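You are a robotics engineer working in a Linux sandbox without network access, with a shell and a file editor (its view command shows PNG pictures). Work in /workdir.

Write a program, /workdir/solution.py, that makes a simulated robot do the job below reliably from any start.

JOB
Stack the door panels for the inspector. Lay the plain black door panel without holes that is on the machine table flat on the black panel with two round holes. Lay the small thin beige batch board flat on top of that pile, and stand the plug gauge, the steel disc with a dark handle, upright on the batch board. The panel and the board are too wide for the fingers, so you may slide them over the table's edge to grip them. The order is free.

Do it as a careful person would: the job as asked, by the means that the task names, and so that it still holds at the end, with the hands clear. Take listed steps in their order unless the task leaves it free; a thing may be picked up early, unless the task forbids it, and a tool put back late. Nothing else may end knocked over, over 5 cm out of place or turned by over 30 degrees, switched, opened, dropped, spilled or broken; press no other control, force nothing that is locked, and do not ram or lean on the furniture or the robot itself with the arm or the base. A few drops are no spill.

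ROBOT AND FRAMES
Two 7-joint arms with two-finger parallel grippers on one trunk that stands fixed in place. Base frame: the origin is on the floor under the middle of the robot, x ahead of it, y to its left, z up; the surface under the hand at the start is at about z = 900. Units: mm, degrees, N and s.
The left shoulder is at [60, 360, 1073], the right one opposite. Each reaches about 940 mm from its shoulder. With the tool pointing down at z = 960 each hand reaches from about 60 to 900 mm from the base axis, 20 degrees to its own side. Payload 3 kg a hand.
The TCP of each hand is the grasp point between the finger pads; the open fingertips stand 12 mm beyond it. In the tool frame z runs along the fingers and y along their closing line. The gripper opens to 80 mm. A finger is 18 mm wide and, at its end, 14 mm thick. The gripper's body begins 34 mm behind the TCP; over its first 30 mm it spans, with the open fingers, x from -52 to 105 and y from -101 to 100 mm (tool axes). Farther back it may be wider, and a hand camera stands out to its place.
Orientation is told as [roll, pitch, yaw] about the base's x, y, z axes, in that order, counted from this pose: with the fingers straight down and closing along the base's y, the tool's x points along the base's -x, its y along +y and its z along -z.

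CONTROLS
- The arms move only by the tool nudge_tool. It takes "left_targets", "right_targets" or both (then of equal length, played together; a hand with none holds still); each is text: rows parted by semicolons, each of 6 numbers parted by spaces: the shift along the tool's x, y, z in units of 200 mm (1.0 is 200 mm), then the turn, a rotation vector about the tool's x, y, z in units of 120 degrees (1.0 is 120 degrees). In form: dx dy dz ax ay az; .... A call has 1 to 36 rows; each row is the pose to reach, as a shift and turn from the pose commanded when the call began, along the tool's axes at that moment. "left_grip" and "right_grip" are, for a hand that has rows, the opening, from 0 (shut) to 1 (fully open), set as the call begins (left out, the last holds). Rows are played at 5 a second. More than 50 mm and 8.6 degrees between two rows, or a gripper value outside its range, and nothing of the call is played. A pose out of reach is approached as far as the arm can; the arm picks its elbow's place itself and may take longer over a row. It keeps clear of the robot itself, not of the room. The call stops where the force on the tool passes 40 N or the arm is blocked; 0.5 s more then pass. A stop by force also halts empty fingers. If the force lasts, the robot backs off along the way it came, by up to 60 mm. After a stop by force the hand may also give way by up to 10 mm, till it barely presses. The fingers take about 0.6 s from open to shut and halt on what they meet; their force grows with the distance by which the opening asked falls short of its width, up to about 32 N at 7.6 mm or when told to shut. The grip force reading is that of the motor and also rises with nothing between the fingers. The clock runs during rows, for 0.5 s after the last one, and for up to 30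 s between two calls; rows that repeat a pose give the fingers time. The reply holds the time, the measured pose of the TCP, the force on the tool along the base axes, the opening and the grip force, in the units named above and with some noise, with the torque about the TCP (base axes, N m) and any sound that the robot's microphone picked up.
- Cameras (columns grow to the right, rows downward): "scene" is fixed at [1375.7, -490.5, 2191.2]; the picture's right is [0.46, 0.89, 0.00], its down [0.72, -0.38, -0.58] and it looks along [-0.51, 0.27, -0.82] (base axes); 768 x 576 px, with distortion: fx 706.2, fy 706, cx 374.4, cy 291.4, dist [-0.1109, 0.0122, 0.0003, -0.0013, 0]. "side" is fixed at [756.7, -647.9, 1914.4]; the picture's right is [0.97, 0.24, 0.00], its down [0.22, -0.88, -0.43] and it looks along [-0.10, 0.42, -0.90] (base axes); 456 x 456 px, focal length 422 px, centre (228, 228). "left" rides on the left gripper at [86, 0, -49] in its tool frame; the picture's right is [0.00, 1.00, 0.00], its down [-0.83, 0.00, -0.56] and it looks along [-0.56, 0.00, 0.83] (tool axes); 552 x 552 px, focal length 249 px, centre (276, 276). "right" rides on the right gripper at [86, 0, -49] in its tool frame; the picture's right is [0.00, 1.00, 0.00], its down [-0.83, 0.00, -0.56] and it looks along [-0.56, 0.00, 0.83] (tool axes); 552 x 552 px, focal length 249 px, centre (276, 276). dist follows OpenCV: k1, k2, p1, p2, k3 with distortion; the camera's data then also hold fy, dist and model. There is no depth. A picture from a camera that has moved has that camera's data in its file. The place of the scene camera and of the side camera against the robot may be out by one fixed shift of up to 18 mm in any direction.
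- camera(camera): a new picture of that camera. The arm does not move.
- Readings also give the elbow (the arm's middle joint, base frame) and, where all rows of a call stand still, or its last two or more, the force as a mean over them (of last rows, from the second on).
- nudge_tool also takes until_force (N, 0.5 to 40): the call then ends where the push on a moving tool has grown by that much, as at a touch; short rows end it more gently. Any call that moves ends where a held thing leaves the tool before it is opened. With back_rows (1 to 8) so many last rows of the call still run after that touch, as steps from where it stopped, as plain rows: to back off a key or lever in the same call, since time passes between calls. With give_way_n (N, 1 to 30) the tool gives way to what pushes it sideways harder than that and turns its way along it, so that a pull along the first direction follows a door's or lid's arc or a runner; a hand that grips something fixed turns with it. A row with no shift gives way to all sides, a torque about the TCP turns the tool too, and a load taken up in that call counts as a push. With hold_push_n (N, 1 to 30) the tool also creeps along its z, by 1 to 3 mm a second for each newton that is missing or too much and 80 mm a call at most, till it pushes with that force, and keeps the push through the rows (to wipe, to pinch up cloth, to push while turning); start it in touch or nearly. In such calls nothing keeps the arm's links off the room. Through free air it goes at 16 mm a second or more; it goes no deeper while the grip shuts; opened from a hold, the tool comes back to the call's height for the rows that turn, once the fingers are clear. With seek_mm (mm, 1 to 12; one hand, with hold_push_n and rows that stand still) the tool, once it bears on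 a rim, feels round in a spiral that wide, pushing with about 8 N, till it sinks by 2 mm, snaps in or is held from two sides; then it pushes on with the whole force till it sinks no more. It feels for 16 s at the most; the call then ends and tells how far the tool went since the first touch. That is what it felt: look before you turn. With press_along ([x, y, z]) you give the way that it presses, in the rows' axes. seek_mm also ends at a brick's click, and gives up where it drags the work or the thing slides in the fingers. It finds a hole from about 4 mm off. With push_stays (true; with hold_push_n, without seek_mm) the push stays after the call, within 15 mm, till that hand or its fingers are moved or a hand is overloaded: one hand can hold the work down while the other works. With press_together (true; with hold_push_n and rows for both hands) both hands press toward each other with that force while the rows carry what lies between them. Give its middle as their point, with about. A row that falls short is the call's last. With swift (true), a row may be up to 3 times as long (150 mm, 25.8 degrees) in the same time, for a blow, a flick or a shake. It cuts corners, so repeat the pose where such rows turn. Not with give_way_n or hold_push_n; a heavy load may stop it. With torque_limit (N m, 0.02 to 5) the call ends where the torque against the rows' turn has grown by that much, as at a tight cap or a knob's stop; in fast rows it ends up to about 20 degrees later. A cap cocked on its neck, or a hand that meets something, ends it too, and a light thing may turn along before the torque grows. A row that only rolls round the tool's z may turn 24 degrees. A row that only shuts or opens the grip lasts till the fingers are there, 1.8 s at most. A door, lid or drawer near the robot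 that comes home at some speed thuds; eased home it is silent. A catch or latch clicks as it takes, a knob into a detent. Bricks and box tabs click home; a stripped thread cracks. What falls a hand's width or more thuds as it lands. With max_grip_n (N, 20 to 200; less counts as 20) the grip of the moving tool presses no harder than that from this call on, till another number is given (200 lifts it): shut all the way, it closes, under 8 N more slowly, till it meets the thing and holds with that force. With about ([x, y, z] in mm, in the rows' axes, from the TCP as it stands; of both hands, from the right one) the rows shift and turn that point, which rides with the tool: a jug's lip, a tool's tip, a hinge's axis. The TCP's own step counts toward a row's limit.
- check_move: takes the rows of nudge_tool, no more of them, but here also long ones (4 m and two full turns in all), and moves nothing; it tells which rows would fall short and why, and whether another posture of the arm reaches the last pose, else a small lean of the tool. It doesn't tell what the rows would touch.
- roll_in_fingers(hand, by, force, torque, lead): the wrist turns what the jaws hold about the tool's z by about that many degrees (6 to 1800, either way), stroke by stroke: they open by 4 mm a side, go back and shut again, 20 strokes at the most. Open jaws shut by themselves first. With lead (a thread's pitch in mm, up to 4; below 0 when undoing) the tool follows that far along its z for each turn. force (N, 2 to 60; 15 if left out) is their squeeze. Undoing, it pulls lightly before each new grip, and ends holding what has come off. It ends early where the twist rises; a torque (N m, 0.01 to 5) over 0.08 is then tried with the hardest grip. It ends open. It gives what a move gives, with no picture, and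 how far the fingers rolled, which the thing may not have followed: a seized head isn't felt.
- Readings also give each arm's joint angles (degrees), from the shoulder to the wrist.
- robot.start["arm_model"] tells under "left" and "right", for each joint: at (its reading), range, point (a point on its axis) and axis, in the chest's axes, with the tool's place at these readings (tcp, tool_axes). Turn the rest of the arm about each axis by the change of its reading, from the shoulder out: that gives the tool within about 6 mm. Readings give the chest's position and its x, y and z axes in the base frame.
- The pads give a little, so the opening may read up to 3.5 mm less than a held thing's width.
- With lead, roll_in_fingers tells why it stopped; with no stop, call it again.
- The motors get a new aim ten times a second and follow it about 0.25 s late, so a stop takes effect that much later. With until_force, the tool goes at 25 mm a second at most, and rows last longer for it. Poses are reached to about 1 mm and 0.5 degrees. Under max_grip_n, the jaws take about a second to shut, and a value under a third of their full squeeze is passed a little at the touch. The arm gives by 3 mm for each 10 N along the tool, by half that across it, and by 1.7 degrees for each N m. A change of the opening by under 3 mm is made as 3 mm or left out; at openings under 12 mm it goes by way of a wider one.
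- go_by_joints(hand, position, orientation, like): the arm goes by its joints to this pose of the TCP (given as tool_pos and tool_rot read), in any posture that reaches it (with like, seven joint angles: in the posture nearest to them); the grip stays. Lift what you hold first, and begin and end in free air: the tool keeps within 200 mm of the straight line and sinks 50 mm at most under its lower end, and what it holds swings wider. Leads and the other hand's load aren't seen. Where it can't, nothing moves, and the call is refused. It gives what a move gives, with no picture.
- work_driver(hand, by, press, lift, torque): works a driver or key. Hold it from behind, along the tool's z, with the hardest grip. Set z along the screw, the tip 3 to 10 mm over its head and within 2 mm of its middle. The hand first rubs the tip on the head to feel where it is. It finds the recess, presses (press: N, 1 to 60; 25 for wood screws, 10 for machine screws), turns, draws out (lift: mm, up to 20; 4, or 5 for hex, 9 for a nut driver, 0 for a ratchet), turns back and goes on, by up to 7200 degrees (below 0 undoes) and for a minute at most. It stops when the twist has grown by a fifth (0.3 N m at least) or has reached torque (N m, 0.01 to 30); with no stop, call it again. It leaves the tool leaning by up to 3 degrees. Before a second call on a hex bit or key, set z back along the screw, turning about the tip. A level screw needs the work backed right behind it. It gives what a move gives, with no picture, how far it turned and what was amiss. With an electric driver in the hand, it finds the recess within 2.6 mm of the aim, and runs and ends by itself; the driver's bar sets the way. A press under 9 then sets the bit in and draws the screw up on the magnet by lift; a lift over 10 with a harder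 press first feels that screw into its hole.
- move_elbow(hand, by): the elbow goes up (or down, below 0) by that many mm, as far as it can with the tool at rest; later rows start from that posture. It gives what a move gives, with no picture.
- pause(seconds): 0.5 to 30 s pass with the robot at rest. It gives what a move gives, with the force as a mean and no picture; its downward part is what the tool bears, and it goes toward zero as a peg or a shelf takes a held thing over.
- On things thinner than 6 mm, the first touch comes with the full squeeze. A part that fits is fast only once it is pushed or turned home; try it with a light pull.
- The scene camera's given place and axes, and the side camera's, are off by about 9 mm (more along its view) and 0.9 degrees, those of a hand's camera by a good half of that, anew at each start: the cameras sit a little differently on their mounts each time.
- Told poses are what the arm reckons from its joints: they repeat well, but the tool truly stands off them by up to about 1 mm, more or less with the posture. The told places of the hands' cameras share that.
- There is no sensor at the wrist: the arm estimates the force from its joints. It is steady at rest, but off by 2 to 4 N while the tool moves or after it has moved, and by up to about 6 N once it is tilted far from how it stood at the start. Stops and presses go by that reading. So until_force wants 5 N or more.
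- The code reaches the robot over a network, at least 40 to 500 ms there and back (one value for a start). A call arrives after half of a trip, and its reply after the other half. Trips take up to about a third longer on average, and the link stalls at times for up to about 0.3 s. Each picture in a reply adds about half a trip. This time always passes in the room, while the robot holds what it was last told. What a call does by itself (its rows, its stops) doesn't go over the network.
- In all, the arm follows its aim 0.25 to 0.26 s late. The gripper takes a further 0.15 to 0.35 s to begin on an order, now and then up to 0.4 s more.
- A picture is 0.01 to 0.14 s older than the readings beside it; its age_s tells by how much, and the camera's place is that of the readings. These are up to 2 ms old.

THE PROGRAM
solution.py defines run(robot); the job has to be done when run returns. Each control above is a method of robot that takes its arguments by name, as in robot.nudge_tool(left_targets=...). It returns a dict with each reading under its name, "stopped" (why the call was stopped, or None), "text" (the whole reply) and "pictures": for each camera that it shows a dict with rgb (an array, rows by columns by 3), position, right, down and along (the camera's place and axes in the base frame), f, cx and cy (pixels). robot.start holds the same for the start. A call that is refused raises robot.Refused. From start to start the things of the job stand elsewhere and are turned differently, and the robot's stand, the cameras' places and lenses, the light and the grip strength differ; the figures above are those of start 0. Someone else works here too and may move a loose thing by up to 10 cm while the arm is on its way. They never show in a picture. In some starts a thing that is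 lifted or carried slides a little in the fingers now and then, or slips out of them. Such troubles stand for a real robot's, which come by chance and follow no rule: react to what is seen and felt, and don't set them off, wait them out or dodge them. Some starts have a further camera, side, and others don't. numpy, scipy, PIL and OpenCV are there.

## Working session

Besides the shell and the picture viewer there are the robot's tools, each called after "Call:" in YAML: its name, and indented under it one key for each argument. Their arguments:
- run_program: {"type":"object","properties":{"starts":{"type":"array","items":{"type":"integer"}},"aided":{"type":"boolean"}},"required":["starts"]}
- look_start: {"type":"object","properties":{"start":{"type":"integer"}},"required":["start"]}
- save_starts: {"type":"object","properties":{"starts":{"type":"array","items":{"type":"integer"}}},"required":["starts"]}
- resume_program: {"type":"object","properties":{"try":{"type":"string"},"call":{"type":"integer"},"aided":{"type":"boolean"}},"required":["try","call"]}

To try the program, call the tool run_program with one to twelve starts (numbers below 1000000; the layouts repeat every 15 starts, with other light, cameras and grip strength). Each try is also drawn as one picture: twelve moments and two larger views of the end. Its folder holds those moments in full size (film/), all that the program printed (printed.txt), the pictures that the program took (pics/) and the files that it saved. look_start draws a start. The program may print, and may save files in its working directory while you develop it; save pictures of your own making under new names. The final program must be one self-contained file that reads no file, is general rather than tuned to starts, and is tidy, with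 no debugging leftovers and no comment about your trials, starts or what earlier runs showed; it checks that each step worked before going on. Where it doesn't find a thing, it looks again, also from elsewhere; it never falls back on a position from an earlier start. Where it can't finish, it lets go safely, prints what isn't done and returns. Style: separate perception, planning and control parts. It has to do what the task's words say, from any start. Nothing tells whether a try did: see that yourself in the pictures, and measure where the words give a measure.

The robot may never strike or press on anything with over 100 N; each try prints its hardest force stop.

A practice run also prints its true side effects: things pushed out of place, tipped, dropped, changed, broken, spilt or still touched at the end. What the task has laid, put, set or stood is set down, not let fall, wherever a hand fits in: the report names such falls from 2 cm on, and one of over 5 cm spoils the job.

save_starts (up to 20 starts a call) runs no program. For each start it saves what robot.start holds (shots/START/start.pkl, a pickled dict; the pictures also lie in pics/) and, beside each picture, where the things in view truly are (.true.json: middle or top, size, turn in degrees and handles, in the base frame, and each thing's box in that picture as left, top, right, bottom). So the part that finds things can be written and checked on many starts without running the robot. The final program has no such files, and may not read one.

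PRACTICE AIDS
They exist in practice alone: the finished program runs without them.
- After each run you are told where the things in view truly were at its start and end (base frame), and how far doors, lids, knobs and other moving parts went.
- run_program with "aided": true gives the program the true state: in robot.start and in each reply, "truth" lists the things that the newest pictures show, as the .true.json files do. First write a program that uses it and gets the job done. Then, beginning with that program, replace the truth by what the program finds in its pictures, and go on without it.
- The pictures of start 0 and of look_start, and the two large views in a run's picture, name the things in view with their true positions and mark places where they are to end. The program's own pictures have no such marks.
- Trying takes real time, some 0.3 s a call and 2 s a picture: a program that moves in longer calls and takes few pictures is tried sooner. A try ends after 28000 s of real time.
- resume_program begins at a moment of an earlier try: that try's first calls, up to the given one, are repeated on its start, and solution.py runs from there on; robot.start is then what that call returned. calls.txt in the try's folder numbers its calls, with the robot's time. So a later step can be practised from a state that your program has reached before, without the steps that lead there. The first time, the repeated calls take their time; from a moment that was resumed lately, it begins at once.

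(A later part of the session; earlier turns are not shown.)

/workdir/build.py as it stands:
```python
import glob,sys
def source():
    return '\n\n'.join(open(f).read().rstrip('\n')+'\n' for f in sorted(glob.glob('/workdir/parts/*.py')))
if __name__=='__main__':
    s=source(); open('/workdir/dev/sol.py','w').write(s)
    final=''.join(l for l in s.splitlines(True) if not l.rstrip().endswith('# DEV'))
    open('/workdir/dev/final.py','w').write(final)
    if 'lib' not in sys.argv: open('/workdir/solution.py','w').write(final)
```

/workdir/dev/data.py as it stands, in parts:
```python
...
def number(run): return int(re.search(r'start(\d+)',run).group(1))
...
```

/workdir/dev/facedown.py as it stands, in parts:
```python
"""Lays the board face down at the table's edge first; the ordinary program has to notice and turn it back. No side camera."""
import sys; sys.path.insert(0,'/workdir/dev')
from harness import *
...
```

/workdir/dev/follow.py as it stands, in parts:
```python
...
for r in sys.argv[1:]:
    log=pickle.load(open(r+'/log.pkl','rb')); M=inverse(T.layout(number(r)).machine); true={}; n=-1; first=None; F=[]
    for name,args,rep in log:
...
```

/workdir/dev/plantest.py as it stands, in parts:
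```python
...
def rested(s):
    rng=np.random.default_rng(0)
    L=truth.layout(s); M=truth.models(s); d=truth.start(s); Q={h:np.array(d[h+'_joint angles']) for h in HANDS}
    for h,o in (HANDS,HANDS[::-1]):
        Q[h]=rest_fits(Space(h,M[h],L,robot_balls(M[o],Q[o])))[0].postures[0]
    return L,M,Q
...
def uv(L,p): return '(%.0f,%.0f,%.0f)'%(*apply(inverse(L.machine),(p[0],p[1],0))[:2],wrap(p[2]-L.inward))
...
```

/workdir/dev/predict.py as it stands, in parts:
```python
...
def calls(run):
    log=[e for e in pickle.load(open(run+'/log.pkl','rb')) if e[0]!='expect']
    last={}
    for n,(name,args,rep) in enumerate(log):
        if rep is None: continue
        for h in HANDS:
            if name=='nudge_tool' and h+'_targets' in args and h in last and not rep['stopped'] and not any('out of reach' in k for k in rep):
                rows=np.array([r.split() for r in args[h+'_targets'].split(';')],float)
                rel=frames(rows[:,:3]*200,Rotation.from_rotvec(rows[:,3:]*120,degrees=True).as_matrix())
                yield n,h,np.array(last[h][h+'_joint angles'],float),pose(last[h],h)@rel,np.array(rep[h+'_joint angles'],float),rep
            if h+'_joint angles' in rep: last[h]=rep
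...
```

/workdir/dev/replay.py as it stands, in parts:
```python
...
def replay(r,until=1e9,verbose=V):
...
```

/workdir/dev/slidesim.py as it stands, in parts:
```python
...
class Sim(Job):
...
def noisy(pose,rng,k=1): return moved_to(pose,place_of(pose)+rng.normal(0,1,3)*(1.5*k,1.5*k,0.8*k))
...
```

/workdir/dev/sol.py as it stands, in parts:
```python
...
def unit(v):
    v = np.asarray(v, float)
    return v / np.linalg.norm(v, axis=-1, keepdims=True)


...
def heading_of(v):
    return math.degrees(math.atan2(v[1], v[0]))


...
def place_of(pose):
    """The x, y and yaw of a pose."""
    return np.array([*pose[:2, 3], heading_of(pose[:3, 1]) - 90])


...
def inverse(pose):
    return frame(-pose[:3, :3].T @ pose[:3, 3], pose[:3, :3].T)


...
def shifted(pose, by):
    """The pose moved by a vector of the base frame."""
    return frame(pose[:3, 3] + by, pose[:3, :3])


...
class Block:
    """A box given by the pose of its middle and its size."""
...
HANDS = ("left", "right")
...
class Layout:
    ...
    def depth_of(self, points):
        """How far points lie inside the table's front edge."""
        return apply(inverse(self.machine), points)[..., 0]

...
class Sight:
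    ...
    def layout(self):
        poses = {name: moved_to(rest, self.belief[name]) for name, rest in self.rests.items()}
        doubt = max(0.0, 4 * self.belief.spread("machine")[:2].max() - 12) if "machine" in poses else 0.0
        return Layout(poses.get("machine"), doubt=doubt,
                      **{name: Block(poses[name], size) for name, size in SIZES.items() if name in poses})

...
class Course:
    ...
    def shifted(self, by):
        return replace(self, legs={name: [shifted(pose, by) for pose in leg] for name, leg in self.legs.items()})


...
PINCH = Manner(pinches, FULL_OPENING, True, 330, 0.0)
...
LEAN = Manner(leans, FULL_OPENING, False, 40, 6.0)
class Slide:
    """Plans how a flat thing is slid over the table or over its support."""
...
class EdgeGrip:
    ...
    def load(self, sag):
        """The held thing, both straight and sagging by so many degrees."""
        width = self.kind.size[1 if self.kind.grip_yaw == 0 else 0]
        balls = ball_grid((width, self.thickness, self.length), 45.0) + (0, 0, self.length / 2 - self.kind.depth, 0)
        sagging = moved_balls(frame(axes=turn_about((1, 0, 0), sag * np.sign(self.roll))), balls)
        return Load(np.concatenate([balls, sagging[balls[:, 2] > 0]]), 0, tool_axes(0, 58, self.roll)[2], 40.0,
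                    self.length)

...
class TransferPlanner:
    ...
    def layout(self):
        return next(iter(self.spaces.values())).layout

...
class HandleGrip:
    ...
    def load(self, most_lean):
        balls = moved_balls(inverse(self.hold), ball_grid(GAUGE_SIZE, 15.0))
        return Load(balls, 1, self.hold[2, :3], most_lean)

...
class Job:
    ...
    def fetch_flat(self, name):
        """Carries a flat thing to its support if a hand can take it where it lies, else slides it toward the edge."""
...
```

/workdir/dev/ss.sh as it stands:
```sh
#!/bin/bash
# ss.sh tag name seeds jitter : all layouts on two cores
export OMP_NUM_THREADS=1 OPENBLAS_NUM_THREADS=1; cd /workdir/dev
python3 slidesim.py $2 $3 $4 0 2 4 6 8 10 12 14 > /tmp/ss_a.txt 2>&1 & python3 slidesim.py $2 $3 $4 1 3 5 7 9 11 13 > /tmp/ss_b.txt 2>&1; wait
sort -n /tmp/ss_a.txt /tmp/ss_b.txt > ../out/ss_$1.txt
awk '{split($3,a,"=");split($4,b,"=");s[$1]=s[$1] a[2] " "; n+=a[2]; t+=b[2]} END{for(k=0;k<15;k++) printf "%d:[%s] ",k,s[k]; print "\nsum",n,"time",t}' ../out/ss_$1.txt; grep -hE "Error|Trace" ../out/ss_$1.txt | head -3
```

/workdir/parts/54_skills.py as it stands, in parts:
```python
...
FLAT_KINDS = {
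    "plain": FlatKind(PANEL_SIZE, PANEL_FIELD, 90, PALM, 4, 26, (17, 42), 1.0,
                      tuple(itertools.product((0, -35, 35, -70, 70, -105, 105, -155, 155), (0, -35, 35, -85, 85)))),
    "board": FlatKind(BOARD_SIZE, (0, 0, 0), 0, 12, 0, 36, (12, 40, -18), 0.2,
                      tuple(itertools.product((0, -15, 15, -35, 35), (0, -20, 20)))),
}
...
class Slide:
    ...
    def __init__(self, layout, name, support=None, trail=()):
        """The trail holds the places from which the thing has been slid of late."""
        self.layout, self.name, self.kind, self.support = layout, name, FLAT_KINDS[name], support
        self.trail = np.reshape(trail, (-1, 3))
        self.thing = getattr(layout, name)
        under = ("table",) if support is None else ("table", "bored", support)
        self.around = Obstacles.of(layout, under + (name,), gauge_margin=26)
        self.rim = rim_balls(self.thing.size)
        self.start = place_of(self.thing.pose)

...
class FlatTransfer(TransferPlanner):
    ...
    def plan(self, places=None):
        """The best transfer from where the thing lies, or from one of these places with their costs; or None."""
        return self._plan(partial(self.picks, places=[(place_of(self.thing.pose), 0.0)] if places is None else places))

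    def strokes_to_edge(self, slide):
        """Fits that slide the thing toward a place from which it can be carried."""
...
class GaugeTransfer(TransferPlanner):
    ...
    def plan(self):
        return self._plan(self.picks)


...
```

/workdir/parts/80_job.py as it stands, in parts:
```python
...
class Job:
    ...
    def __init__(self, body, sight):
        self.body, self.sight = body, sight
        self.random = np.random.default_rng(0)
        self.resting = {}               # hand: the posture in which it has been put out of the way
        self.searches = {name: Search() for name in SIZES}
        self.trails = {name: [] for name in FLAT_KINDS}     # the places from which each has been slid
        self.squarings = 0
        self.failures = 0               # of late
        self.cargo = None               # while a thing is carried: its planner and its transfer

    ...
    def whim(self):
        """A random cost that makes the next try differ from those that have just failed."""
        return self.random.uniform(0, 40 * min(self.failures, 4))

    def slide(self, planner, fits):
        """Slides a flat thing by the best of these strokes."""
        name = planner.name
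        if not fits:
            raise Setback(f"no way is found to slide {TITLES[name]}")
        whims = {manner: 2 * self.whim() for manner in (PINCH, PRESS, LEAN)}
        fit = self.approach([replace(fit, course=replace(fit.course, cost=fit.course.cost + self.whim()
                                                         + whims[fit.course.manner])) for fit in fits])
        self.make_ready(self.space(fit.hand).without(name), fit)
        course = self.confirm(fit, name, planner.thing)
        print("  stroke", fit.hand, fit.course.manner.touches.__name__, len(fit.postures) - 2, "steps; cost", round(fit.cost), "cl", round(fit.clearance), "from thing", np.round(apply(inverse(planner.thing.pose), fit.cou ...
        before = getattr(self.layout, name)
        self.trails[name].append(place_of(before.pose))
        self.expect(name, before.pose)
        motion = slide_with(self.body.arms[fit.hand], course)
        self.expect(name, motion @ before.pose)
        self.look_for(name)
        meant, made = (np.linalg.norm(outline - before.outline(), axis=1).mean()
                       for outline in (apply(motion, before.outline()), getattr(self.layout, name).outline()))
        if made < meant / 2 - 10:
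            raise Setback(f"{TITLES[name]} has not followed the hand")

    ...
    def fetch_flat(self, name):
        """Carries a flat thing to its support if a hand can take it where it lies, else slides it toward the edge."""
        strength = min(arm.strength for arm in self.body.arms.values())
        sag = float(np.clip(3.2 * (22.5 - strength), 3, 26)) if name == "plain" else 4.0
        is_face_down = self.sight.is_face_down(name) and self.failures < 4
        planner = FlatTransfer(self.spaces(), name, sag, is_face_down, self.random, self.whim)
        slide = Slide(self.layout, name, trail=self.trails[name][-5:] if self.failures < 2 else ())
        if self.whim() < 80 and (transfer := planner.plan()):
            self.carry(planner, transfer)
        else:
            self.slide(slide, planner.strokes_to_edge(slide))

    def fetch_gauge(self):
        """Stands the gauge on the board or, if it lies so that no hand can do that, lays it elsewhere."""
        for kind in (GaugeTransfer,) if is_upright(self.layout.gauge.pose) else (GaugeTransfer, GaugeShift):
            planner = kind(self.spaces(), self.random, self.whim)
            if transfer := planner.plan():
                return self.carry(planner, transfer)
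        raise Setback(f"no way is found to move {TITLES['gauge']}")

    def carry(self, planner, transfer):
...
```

```bash
cd /workdir/dev && export OMP_NUM_THREADS=1 OPENBLAS_NUM_THREADS=1; cat > /tmp/getlay.py <<'EOF'
import sys; sys.path.insert(0,'/workdir/dev')
from replay import *
import contextlib,io,pickle
r=[r for r in RUNS if number(r)==512][0]; print(r)
with contextlib.redirect_stdout(io.StringIO()): S,pics,hid=replay(r,72)
L=S.layout; M=T.layout(512).machine
print('doubt',L.doubt,'machine err',M[:3,:3].T@(L.machine[:3,3]-M[:3,3]),L.inward-heading_of(M[:3,0]),place_of(L.plain.pose))
log=[e for e in pickle.load(open(r+'/log.pkl','rb')) if e[0]!='expect']
Q={h:np.array(log[20][2][h+'_joint angles']) for h in HANDS}; print(Q)
pickle.dump((L,Q),open('/workdir/out/lay512.pkl','wb'))
EOF
R=038 timeout 500 python3 /tmp/getlay.py; grep strength ../runs/038_start512/notes.txt
```

```text
/workdir/runs/038_start512
doubt 0.0 machine err [ 0.23982111 -3.69789475  0.        ] -0.08584481638038 [ 26.40107598 724.38606019  17.36399724]
{'left': array([-110.6,  -45.4,   -6.6,  140. ,   -4.6,   85.3,    4.9]), 'right': array([-93.8, -20. ,  -4.9, 109.9,  -1.8,  90.1,   1.5])}
strength [20.5, 20.6]
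```

```bash
cd /workdir/dev && export OMP_NUM_THREADS=1 OPENBLAS_NUM_THREADS=1; cat > pingpong.py <<'EOF'
"""slidesim on the layout perceived in 038/512, with leans that fall short: pingpong.py trail(0|1) seeds"""
from slidesim import *
import pickle
def from_log(seed,trail):
    _,M,_=rested(2); L,Q=pickle.load(open('/workdir/out/lay512.pkl','rb')); rng=np.random.default_rng(seed)
    th=L.plain; job=Sim(L,M,Q,seed); t=time.time(); job.trace=uv(L,place_of(th.pose))
    def short(arm,c):
        a,b=c.legs['touch'][0],c.legs['slide'][-1]
        if c.manner is LEAN: b=shifted(b,-6*unit(b[:3,3]-a[:3,3]))
        return b@inverse(a)
    sol.slide_with=short
    try:
        for job.n in range(9):
            if not trail: job.trails['plain'].clear()
            try:
                with contextlib.redirect_stdout(io.StringIO()): job.fetch_flat('plain')
            except Setback as e: job.trace+=' !%s'%str(e)[:22]; job.failures+=1; continue
            job.layout=replace(job.layout,plain=Block(noisy(job.pose,rng,.6),th.size)); job.failures*=.7
            job.trace+=' %s%s%s'%(job.fit.hand[0],job.fit.course.manner.touches.__name__[:2].upper(),uv(L,place_of(job.pose)))
        job.n=99
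    except Done: pass
    print('trail',trail,seed,'n=%d'%job.n,'t=%.0f'%(time.time()-t),job.trace.split(' lee')[0],flush=True)
for seed in range(int(sys.argv[2])): from_log(seed,int(sys.argv[1]))
EOF
(timeout 570 python3 pingpong.py 0 4 > /tmp/p1.txt 2>&1 & timeout 570 python3 pingpong.py 1 4 > /tmp/p2.txt 2>&1; wait); cut -c1-230 /tmp/p1.txt /tmp/p2.txt
```

```text
trail 0 0 n=2 t=46 (30,138,-28) lLE(26,54,-28) lPI(35,99,60)
trail 0 1 n=2 t=47 (30,138,-28) lLE(26,54,-28) lPI(35,100,60)
trail 0 2 n=2 t=56 (30,138,-28) lLE(26,54,-28) lPI(25,144,48)
trail 0 3 n=3 t=82 (30,138,-28) lLE(30,104,-28) lLE(26,62,-27) lPI(35,107,60)
trail 1 0 n=2 t=46 (30,138,-28) lLE(26,54,-28) lPI(35,99,60)
trail 1 1 n=2 t=47 (30,138,-28) lLE(26,54,-28) lPI(35,100,60)
trail 1 2 n=2 t=56 (30,138,-28) lLE(26,54,-28) lPI(25,144,48)
trail 1 3 n=3 t=83 (30,138,-28) lLE(30,104,-28) lLE(26,62,-27) lPI(35,107,60)
```

```bash
cd /workdir/dev && export OMP_NUM_THREADS=1 OPENBLAS_NUM_THREADS=1; python3 - <<'EOF'
s=open('pingpong.py').read()
s=s.replace("for seed in range(int(sys.argv[2]))","""real=Slide._strokes
Slide._strokes=lambda s,space,manner,*a: [] if manner is PINCH and s.layout.depth_of(s.thing.middle)<55 else real(s,space,manner,*a)
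for seed in range(int(sys.argv[2]))""")
open('pingpong.py','w').write(s)
EOF
(timeout 575 python3 pingpong.py 0 2 > /tmp/p1.txt 2>&1 & timeout 575 python3 pingpong.py 1 3 > /tmp/p2.txt 2>&1; wait); cut -c1-260 /tmp/p1.txt /tmp/p2.txt
```

```text
trail 0 0 n=99 t=244 (30,138,-28) lLE(26,54,-28) lLE(33,93,-27) lLE(26,54,-27) lLE(26,138,-27) lLE(24,104,-27) lLE(29,105,-28) lLE(26,66,-28) lLE(34,106,-28) lLE(27,66,-28)
trail 0 1 n=99 t=244 (30,138,-28) lLE(26,54,-28) lLE(34,94,-27) lLE(26,56,-27) lLE(34,96,-27) lLE(27,57,-27) lLE(33,96,-27) lLE(31,96,-27) lLE(26,57,-27) lLE(34,97,-27)
trail 1 0 n=99 t=236 (30,138,-28) lLE(26,54,-28) lLE(33,93,-27) lLE(32,85,-27) lLE(33,168,-27) lLE(91,110,-27) lLE(65,99,-28) lLE(64,99,-28) lLE(29,59,-28) lLE(91,57,-28)
trail 1 1 n=99 t=261 (30,138,-28) lLE(26,54,-28) lLE(34,94,-27) lLE(32,87,-27) lLE(32,172,-27) lLE(32,171,-27) lLE(91,112,-27) lLE(67,99,-27) lLE(29,59,-27) lLE(30,57,-27)
```

```bash
cd /workdir && export OMP_NUM_THREADS=1 OPENBLAS_NUM_THREADS=1; python3 - <<'EOF'
p='parts/80_job.py'; s=open(p).read()
s=s.replace("        self.trails = {name: [] for name in FLAT_KINDS}     # the places from which each has been slid\n",
            "        self.trail = []                 # the places through which a thing has been slid toward the edge\n")
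s=s.replace("        self.trails[name].append(place_of(before.pose))\n","")
old=s[s.index("        slide = Slide(self.layout, name, trail="):s.index("    def fetch_gauge")]
new='''        if self.whim() < 80 and (transfer := planner.plan()):
            self.trail.clear()
            self.carry(planner, transfer)
        else:
            self.trail.append(place_of(planner.thing.pose))
            is_roaming = len(self.trail) > 3 and self.failures < 2
            slide = Slide(self.layout, name, trail=self.trail if is_roaming else ())
            self.slide(slide, planner.strokes_to_edge(slide))

'''
s=s.replace(old,new); open(p,'w').write(s)
p='parts/54_skills.py'; s=open(p).read()
s=s.replace('"""The trail holds the places from which the thing has been slid of late."""','"""No stroke that stops short of its goal is to end at a place of the trail."""')
open(p,'w').write(s)
p='dev/pingpong.py'; s=open(p).read(); s=s.replace("job.trails['plain'].clear()","job.trail.clear()").replace("range(9)","range(12)").replace("for seed in range(int(sys.argv[2]))","for seed in map(int,sys.argv[2:])"); open(p,'w').write(s)
EOF
python3 build.py lib; cd dev; (timeout 575 python3 pingpong.py 1 0 2 > /tmp/p1.txt 2>&1 & timeout 575 python3 pingpong.py 1 1 3 > /tmp/p2.txt 2>&1; wait); cut -c1-260 /tmp/p1.txt /tmp/p2.txt
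```

```text
trail 1 0 n=7 t=194 (30,138,-28) lLE(26,54,-28) lLE(33,93,-27) lLE(26,54,-27) lLE(87,113,-27) lLE(64,102,-27) lLE(109,150,-28) lPI(35,105,-120)
trail 1 1 n=99 t=376 (30,138,-28) lLE(26,54,-28) lLE(34,94,-27) lLE(26,56,-27) lLE(86,116,-27) lLE(65,105,-27) lLE(103,106,-27) lLE(55,78,-27) lLE(54,162,-27) lLE(27,34,-27) lLE(108,34,-27) lLE(77,54,-27) lLE(78,136,-27)
```

```bash
cd /workdir && sed -n 100,268p parts/46_sight.py
```

```text
        return [self.check(moved_to(rest, sighting.place)) for sighting, rest in found[:4]]

    def other_rests(self, guess):
        """The guess tried on the bare table, as the things under it would carry it and, if it lies, end for end."""
        place, lying = guess.good[0].place if guess.good else place_of(guess.pose), not is_upright(guess.pose)
        poses = [guess.pose] + [moved_to(guess.pose, place + 180 * UP)] * lying
        for layout in (self.layout, Layout(self.layout.machine)):
            pose = layout.resting_pose(self.name, place, lying)
            if all(np.any(np.greater(pose_gap(rest_of(pose), rest_of(other)), (3.0, 1.5))) for other in poses):
                poses.append(pose)
        return [self.check(pose) for pose in poses[1:]]


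class Sight:
    """Keeps the layout up to date from the pictures that it is given."""

    NEAR = 550.0                # a hand's camera this near shows a thing well
    FARTHEST_MOVE = 140.0       # of a thing that the robot has not touched

    def __init__(self):
        self.belief = Belief()
        self.rests = {}         # height and tilt of all that has a place
        self.held = None
        self.handled = {}       # thing: the number of glances since the robot last moved it
        self.has_machine = False
        self.letterings = []    # whether each look at the board has shown its lettering; None where it was taken up

    @property
    def layout(self):
        poses = {name: moved_to(rest, self.belief[name]) for name, rest in self.rests.items()}
        doubt = max(0.0, 4 * self.belief.spread("machine")[:2].max() - 12) if "machine" in poses else 0.0
        return Layout(poses.get("machine"), doubt=doubt,
                      **{name: Block(poses[name], size) for name, size in SIZES.items() if name in poses})

    def is_sure(self, name):
        """Whether a thing has been seen from close by since it was last moved, or cannot be seen any better."""
        if name not in self.rests or self.layout.is_covered(name):
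            return name in self.rests
        close = sum(self._is_close(sighting) and sighting.is_whole for sighting in self.belief.sightings_of(name))
        return close >= (1 if is_upright(self.rests[name]) else 2) and self.belief.spread(name)[:2].max() < 5

    def _is_close(self, sighting):
        return sighting.camera in HANDS and sighting.distance < self.NEAR

    def is_seen(self, name):
        """Whether a thing has been seen at all since it was last moved."""
        return name in self.rests and bool(self.belief.sightings_of(name))

    def is_face_down(self, name):
        """Whether this is the board, and it has come to lie on the lettering that it once showed."""
        return name == "board" and any(self.letterings) and self.letterings[-1] is False

    def expect(self, name, pose):
        """Takes note that a thing has been moved to about that pose; None if it is in a hand."""
        self.held = name if pose is None else None
        self.handled[name] = 0
        self.rests.pop(name, None)
        if pose is not None:
            self._begin(name, pose)
        elif name == "board":
            self.letterings.append(None)

    def _begin(self, name, pose):
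        self.belief.begin(name, place_of(pose))
        self.rests[name] = rest_of(pose)

    def calibrate(self, hand, picture, opening):
        """Learns from a picture of the fingers how a hand's camera sits."""
        shift = hand_camera_shift(View(hand, picture, np.zeros(6)), opening)
        if shift is not None:
            self.belief.begin(hand, [*shift, 0, 0, 0], Belief.MEASURED_MOUNT)

    def study(self, pictures, blocks, balls):
        """Takes in the pictures of one glance; the boxes and balls are those of the robot and its load.

        The things come before the machine: where several cameras show them, they tell how these sit.
        """
        self.handled = {name: glances + 1 for name, glances in self.handled.items()}
        views = [View(camera, picture, self.belief.mount(camera)) for camera, picture in pictures.items()
                 if picture["position"][2] > TABLE_HEIGHT + 50]
        robot = [np.minimum(view.box_depths(blocks), view.ball_depths(balls)) for view in views]
        if "machine" not in self.rests:
            self._begin("machine", self._finder("machine", views, robot).machine_guess().pose)
        parts = [self.layout.part(name).grown(0.85 * MACHINE_PARTS[name][3]) for name in HIDING_PARTS]
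        depths = [np.minimum(depth, view.box_depths(parts)) for view, depth in zip(views, robot)]
        for name in sorted(SIZES, key=self.layout.is_covered):
            if name != self.held:
                follow = self._follow_covered if self.layout.is_covered(name) else self._follow
                follow(self._finder(name, views, depths))
        self._follow_machine(self._finder("machine", views, robot))

    def _finder(self, name, views, depths):
        for view in views:
            view.error = self.belief.mount(view.camera)
        return Finder(name, self.layout, views, depths)

    def _follow_machine(self, finder):
        """Searches for the machine until two glances have shown it in the same place."""
        guess = finder.check(self.layout.machine, 10.0 + self.layout.doubt) if self.is_seen("machine") else None
        if not self.has_machine:
            best = finder.machine_guess()
            self.has_machine = guess is not None and best.evidence < 1.1 * max(guess.evidence, 0.0) + 50
            if not self.has_machine:
                print("   machine", np.round(place_of(best.pose)), round(best.evidence), guess and round(guess.evidence))  # DEV
                guess = best
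                self._begin("machine", best.pose)
        # a fixed camera shows so much of the machine that some of it is always hidden or off
        self.belief.add("machine", [replace(one, calibrates=False) for one in guess.sightings
                                    if one.extent > 150 and one.quality > (0.72 if one.camera in HANDS else 0.45)])

    def _follow_covered(self, finder):
        """Little shows of a covered thing, so it keeps its place unless another fits far better."""
        pose = getattr(finder.layout, finder.name).pose
        poses = [moved_to(pose, matcher.near(place_of(pose), self.FARTHEST_MOVE).place)
                 for matcher in finder.matchers(pose)]
        others = [finder.check(other, 10.0) for other in poses if np.any(np.greater(pose_gap(pose, other), (20, 8)))]
        best = max(others, key=lambda guess: guess.evidence, default=None)
        print("   covered", best and round(best.evidence), round(finder.check(pose, 10.0).evidence)) if DEBUG else 0  # DEV
        if best and best.good and best.evidence > 1.3 * max(0.0, finder.check(pose, 10.0).evidence) + 60:
            self._begin(finder.name, best.pose)
            self.belief.add(finder.name, best.good)

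    def _follow(self, finder):
        name, thing, sure = finder.name, getattr(finder.layout, finder.name), self.is_sure(finder.name)
        known = thing and finder.check(thing.pose)
        best = self._search(finder, known, sure)
        if best and best.good:
            if DEBUG and sure and (best is not known or self.belief.surprise(name, best.whole or best.good) > 4.5):  # DEV
                print("   moved", name, best is known, [(one.camera, np.round(one.place - self.belief[name], 1).tolist(), round(float(one.quality), 2), round(float(one.share), 2), round(self.belief.surprise(name, [one]), 1)) for one in best.good])  # DEV
            if best is not known or sure and self.belief.surprise(name, best.whole or best.good) > 4.5:
                self._begin(name, moved_to(best.pose, (best.whole or best.good)[0].place))
            self.belief.add(name, best.good)
            if name == "board":
                self._read_lettering(finder, best)
        elif sure and self._is_missed(name, known):
            self._begin(name, thing.pose)

    def _read_lettering(self, finder, guess):
        readings = [matcher.shows_lettering(sighting.place)
                    for matcher, sighting in zip(finder.matchers(guess.pose), guess.sightings) if sighting.is_whole]
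        self.letterings += [reading for reading in readings if reading is not None]

    def _search(self, finder, known, sure):
        """The best guess at a thing: the known one, unless it is in doubt and another is clearly better."""
        name, best = finder.name, known

        def consider(guesses):
            least = 1.05 * max(0.0, best.evidence) + 12 if best else 0.0
            better = [guess for guess in guesses if guess.whole and guess.evidence > least
                      and finder.layout.depth_of(guess.whole[0].place * (1, 1, 0)) > 5]
            return max(better, key=lambda guess: guess.evidence, default=best)

        if sure:
            numbers = [number for number, one in enumerate(known.sightings) if one.share > 0.4 and not one.is_good]
        else:
            numbers = list(range(len(finder.views)))
        around = known.pose[:3, 3] if known else 0.0
        radius = self.FARTHEST_MOVE * (1 if sure else 1 + self.handled.get(name, np.inf))
        for lying in (False, True)[:1 + (name == "gauge" and (sure or name in self.handled))]:
            numbers = [number for number in numbers if not lying or finder.views[number].camera in HANDS]
            if numbers and not (best and any(map(self._is_close, best.whole))):
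                best = consider(finder.thing_guesses(numbers, around, radius, name in self.handled, lying))
        return consider(finder.other_rests(best)) if best and not (sure and best is known) else best

    def _is_missed(self, name, guess):
        """Whether a camera that ought to show a thing at its place clearly does not."""
        witnesses = {sighting.camera for sighting in self.belief.sightings_of(name)} - set(HANDS)
        return any(one.share > 0.4 and one.quality < 0.3 and (self._is_close(one) or one.camera in witnesses)
                   for one in guess.sightings)
```

```bash
cd /workdir && export OMP_NUM_THREADS=1 OPENBLAS_NUM_THREADS=1; diff -r out/parts_v2a/80_job.py parts/80_job.py; python3 build.py && python3 dev/lint.py; awk 'length>120{print FILENAME": "FNR}' solution.py; grep -nE "DEV|DEBUG|open\(|pickle|truth|print\(" solution.py; python3 -c "import ast;ast.parse(open('solution.py').read());import solution;print('imports ok')"; wc -l solution.py; cp solution.py out/final_v2.py; timeout 500 bash dev/ss.sh v3 plain 1 0
```

```text
39a40
>         self.trail = []                 # the places through which a thing has been slid toward the edge
282d282
<         slide = Slide(self.layout, name)
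283a284
>             self.trail.clear()
285a287,289
>             self.trail.append(place_of(planner.thing.pose))
>             is_roaming = len(self.trail) > 3 and self.failures < 2
>             slide = Slide(self.layout, name, trail=self.trail if is_roaming else ())
unused ['board', 'plain']
long []
3036 lines
['print(f"Setback: {setback}.")', 'print(f"Not done: {\'; \'.join(undone)}." if undone else "Done: the pile is stacked and the hands are clear.")']
2793:            print(f"Setback: {setback}.")
2811:        print(f"Not done: {'; '.join(undone)}." if undone else "Done: the pile is stacked and the hands are clear.")
imports ok
3036 solution.py
0:[1 ] 1:[1 ] 2:[2 ] 3:[1 ] 4:[1 ] 5:[1 ] 6:[1 ] 7:[1 ] 8:[1 ] 9:[1 ] 10:[1 ] 11:[2 ] 12:[1 ] 13:[1 ] 14:[1 ] 
sum 17 time 265
```

```bash
cd /workdir && cmp solution.py out/final_v2.py && echo "solution == v2"; ls runs | tail -3
```

```text
solution == v2
038_start519
038_start520
038_start521
```

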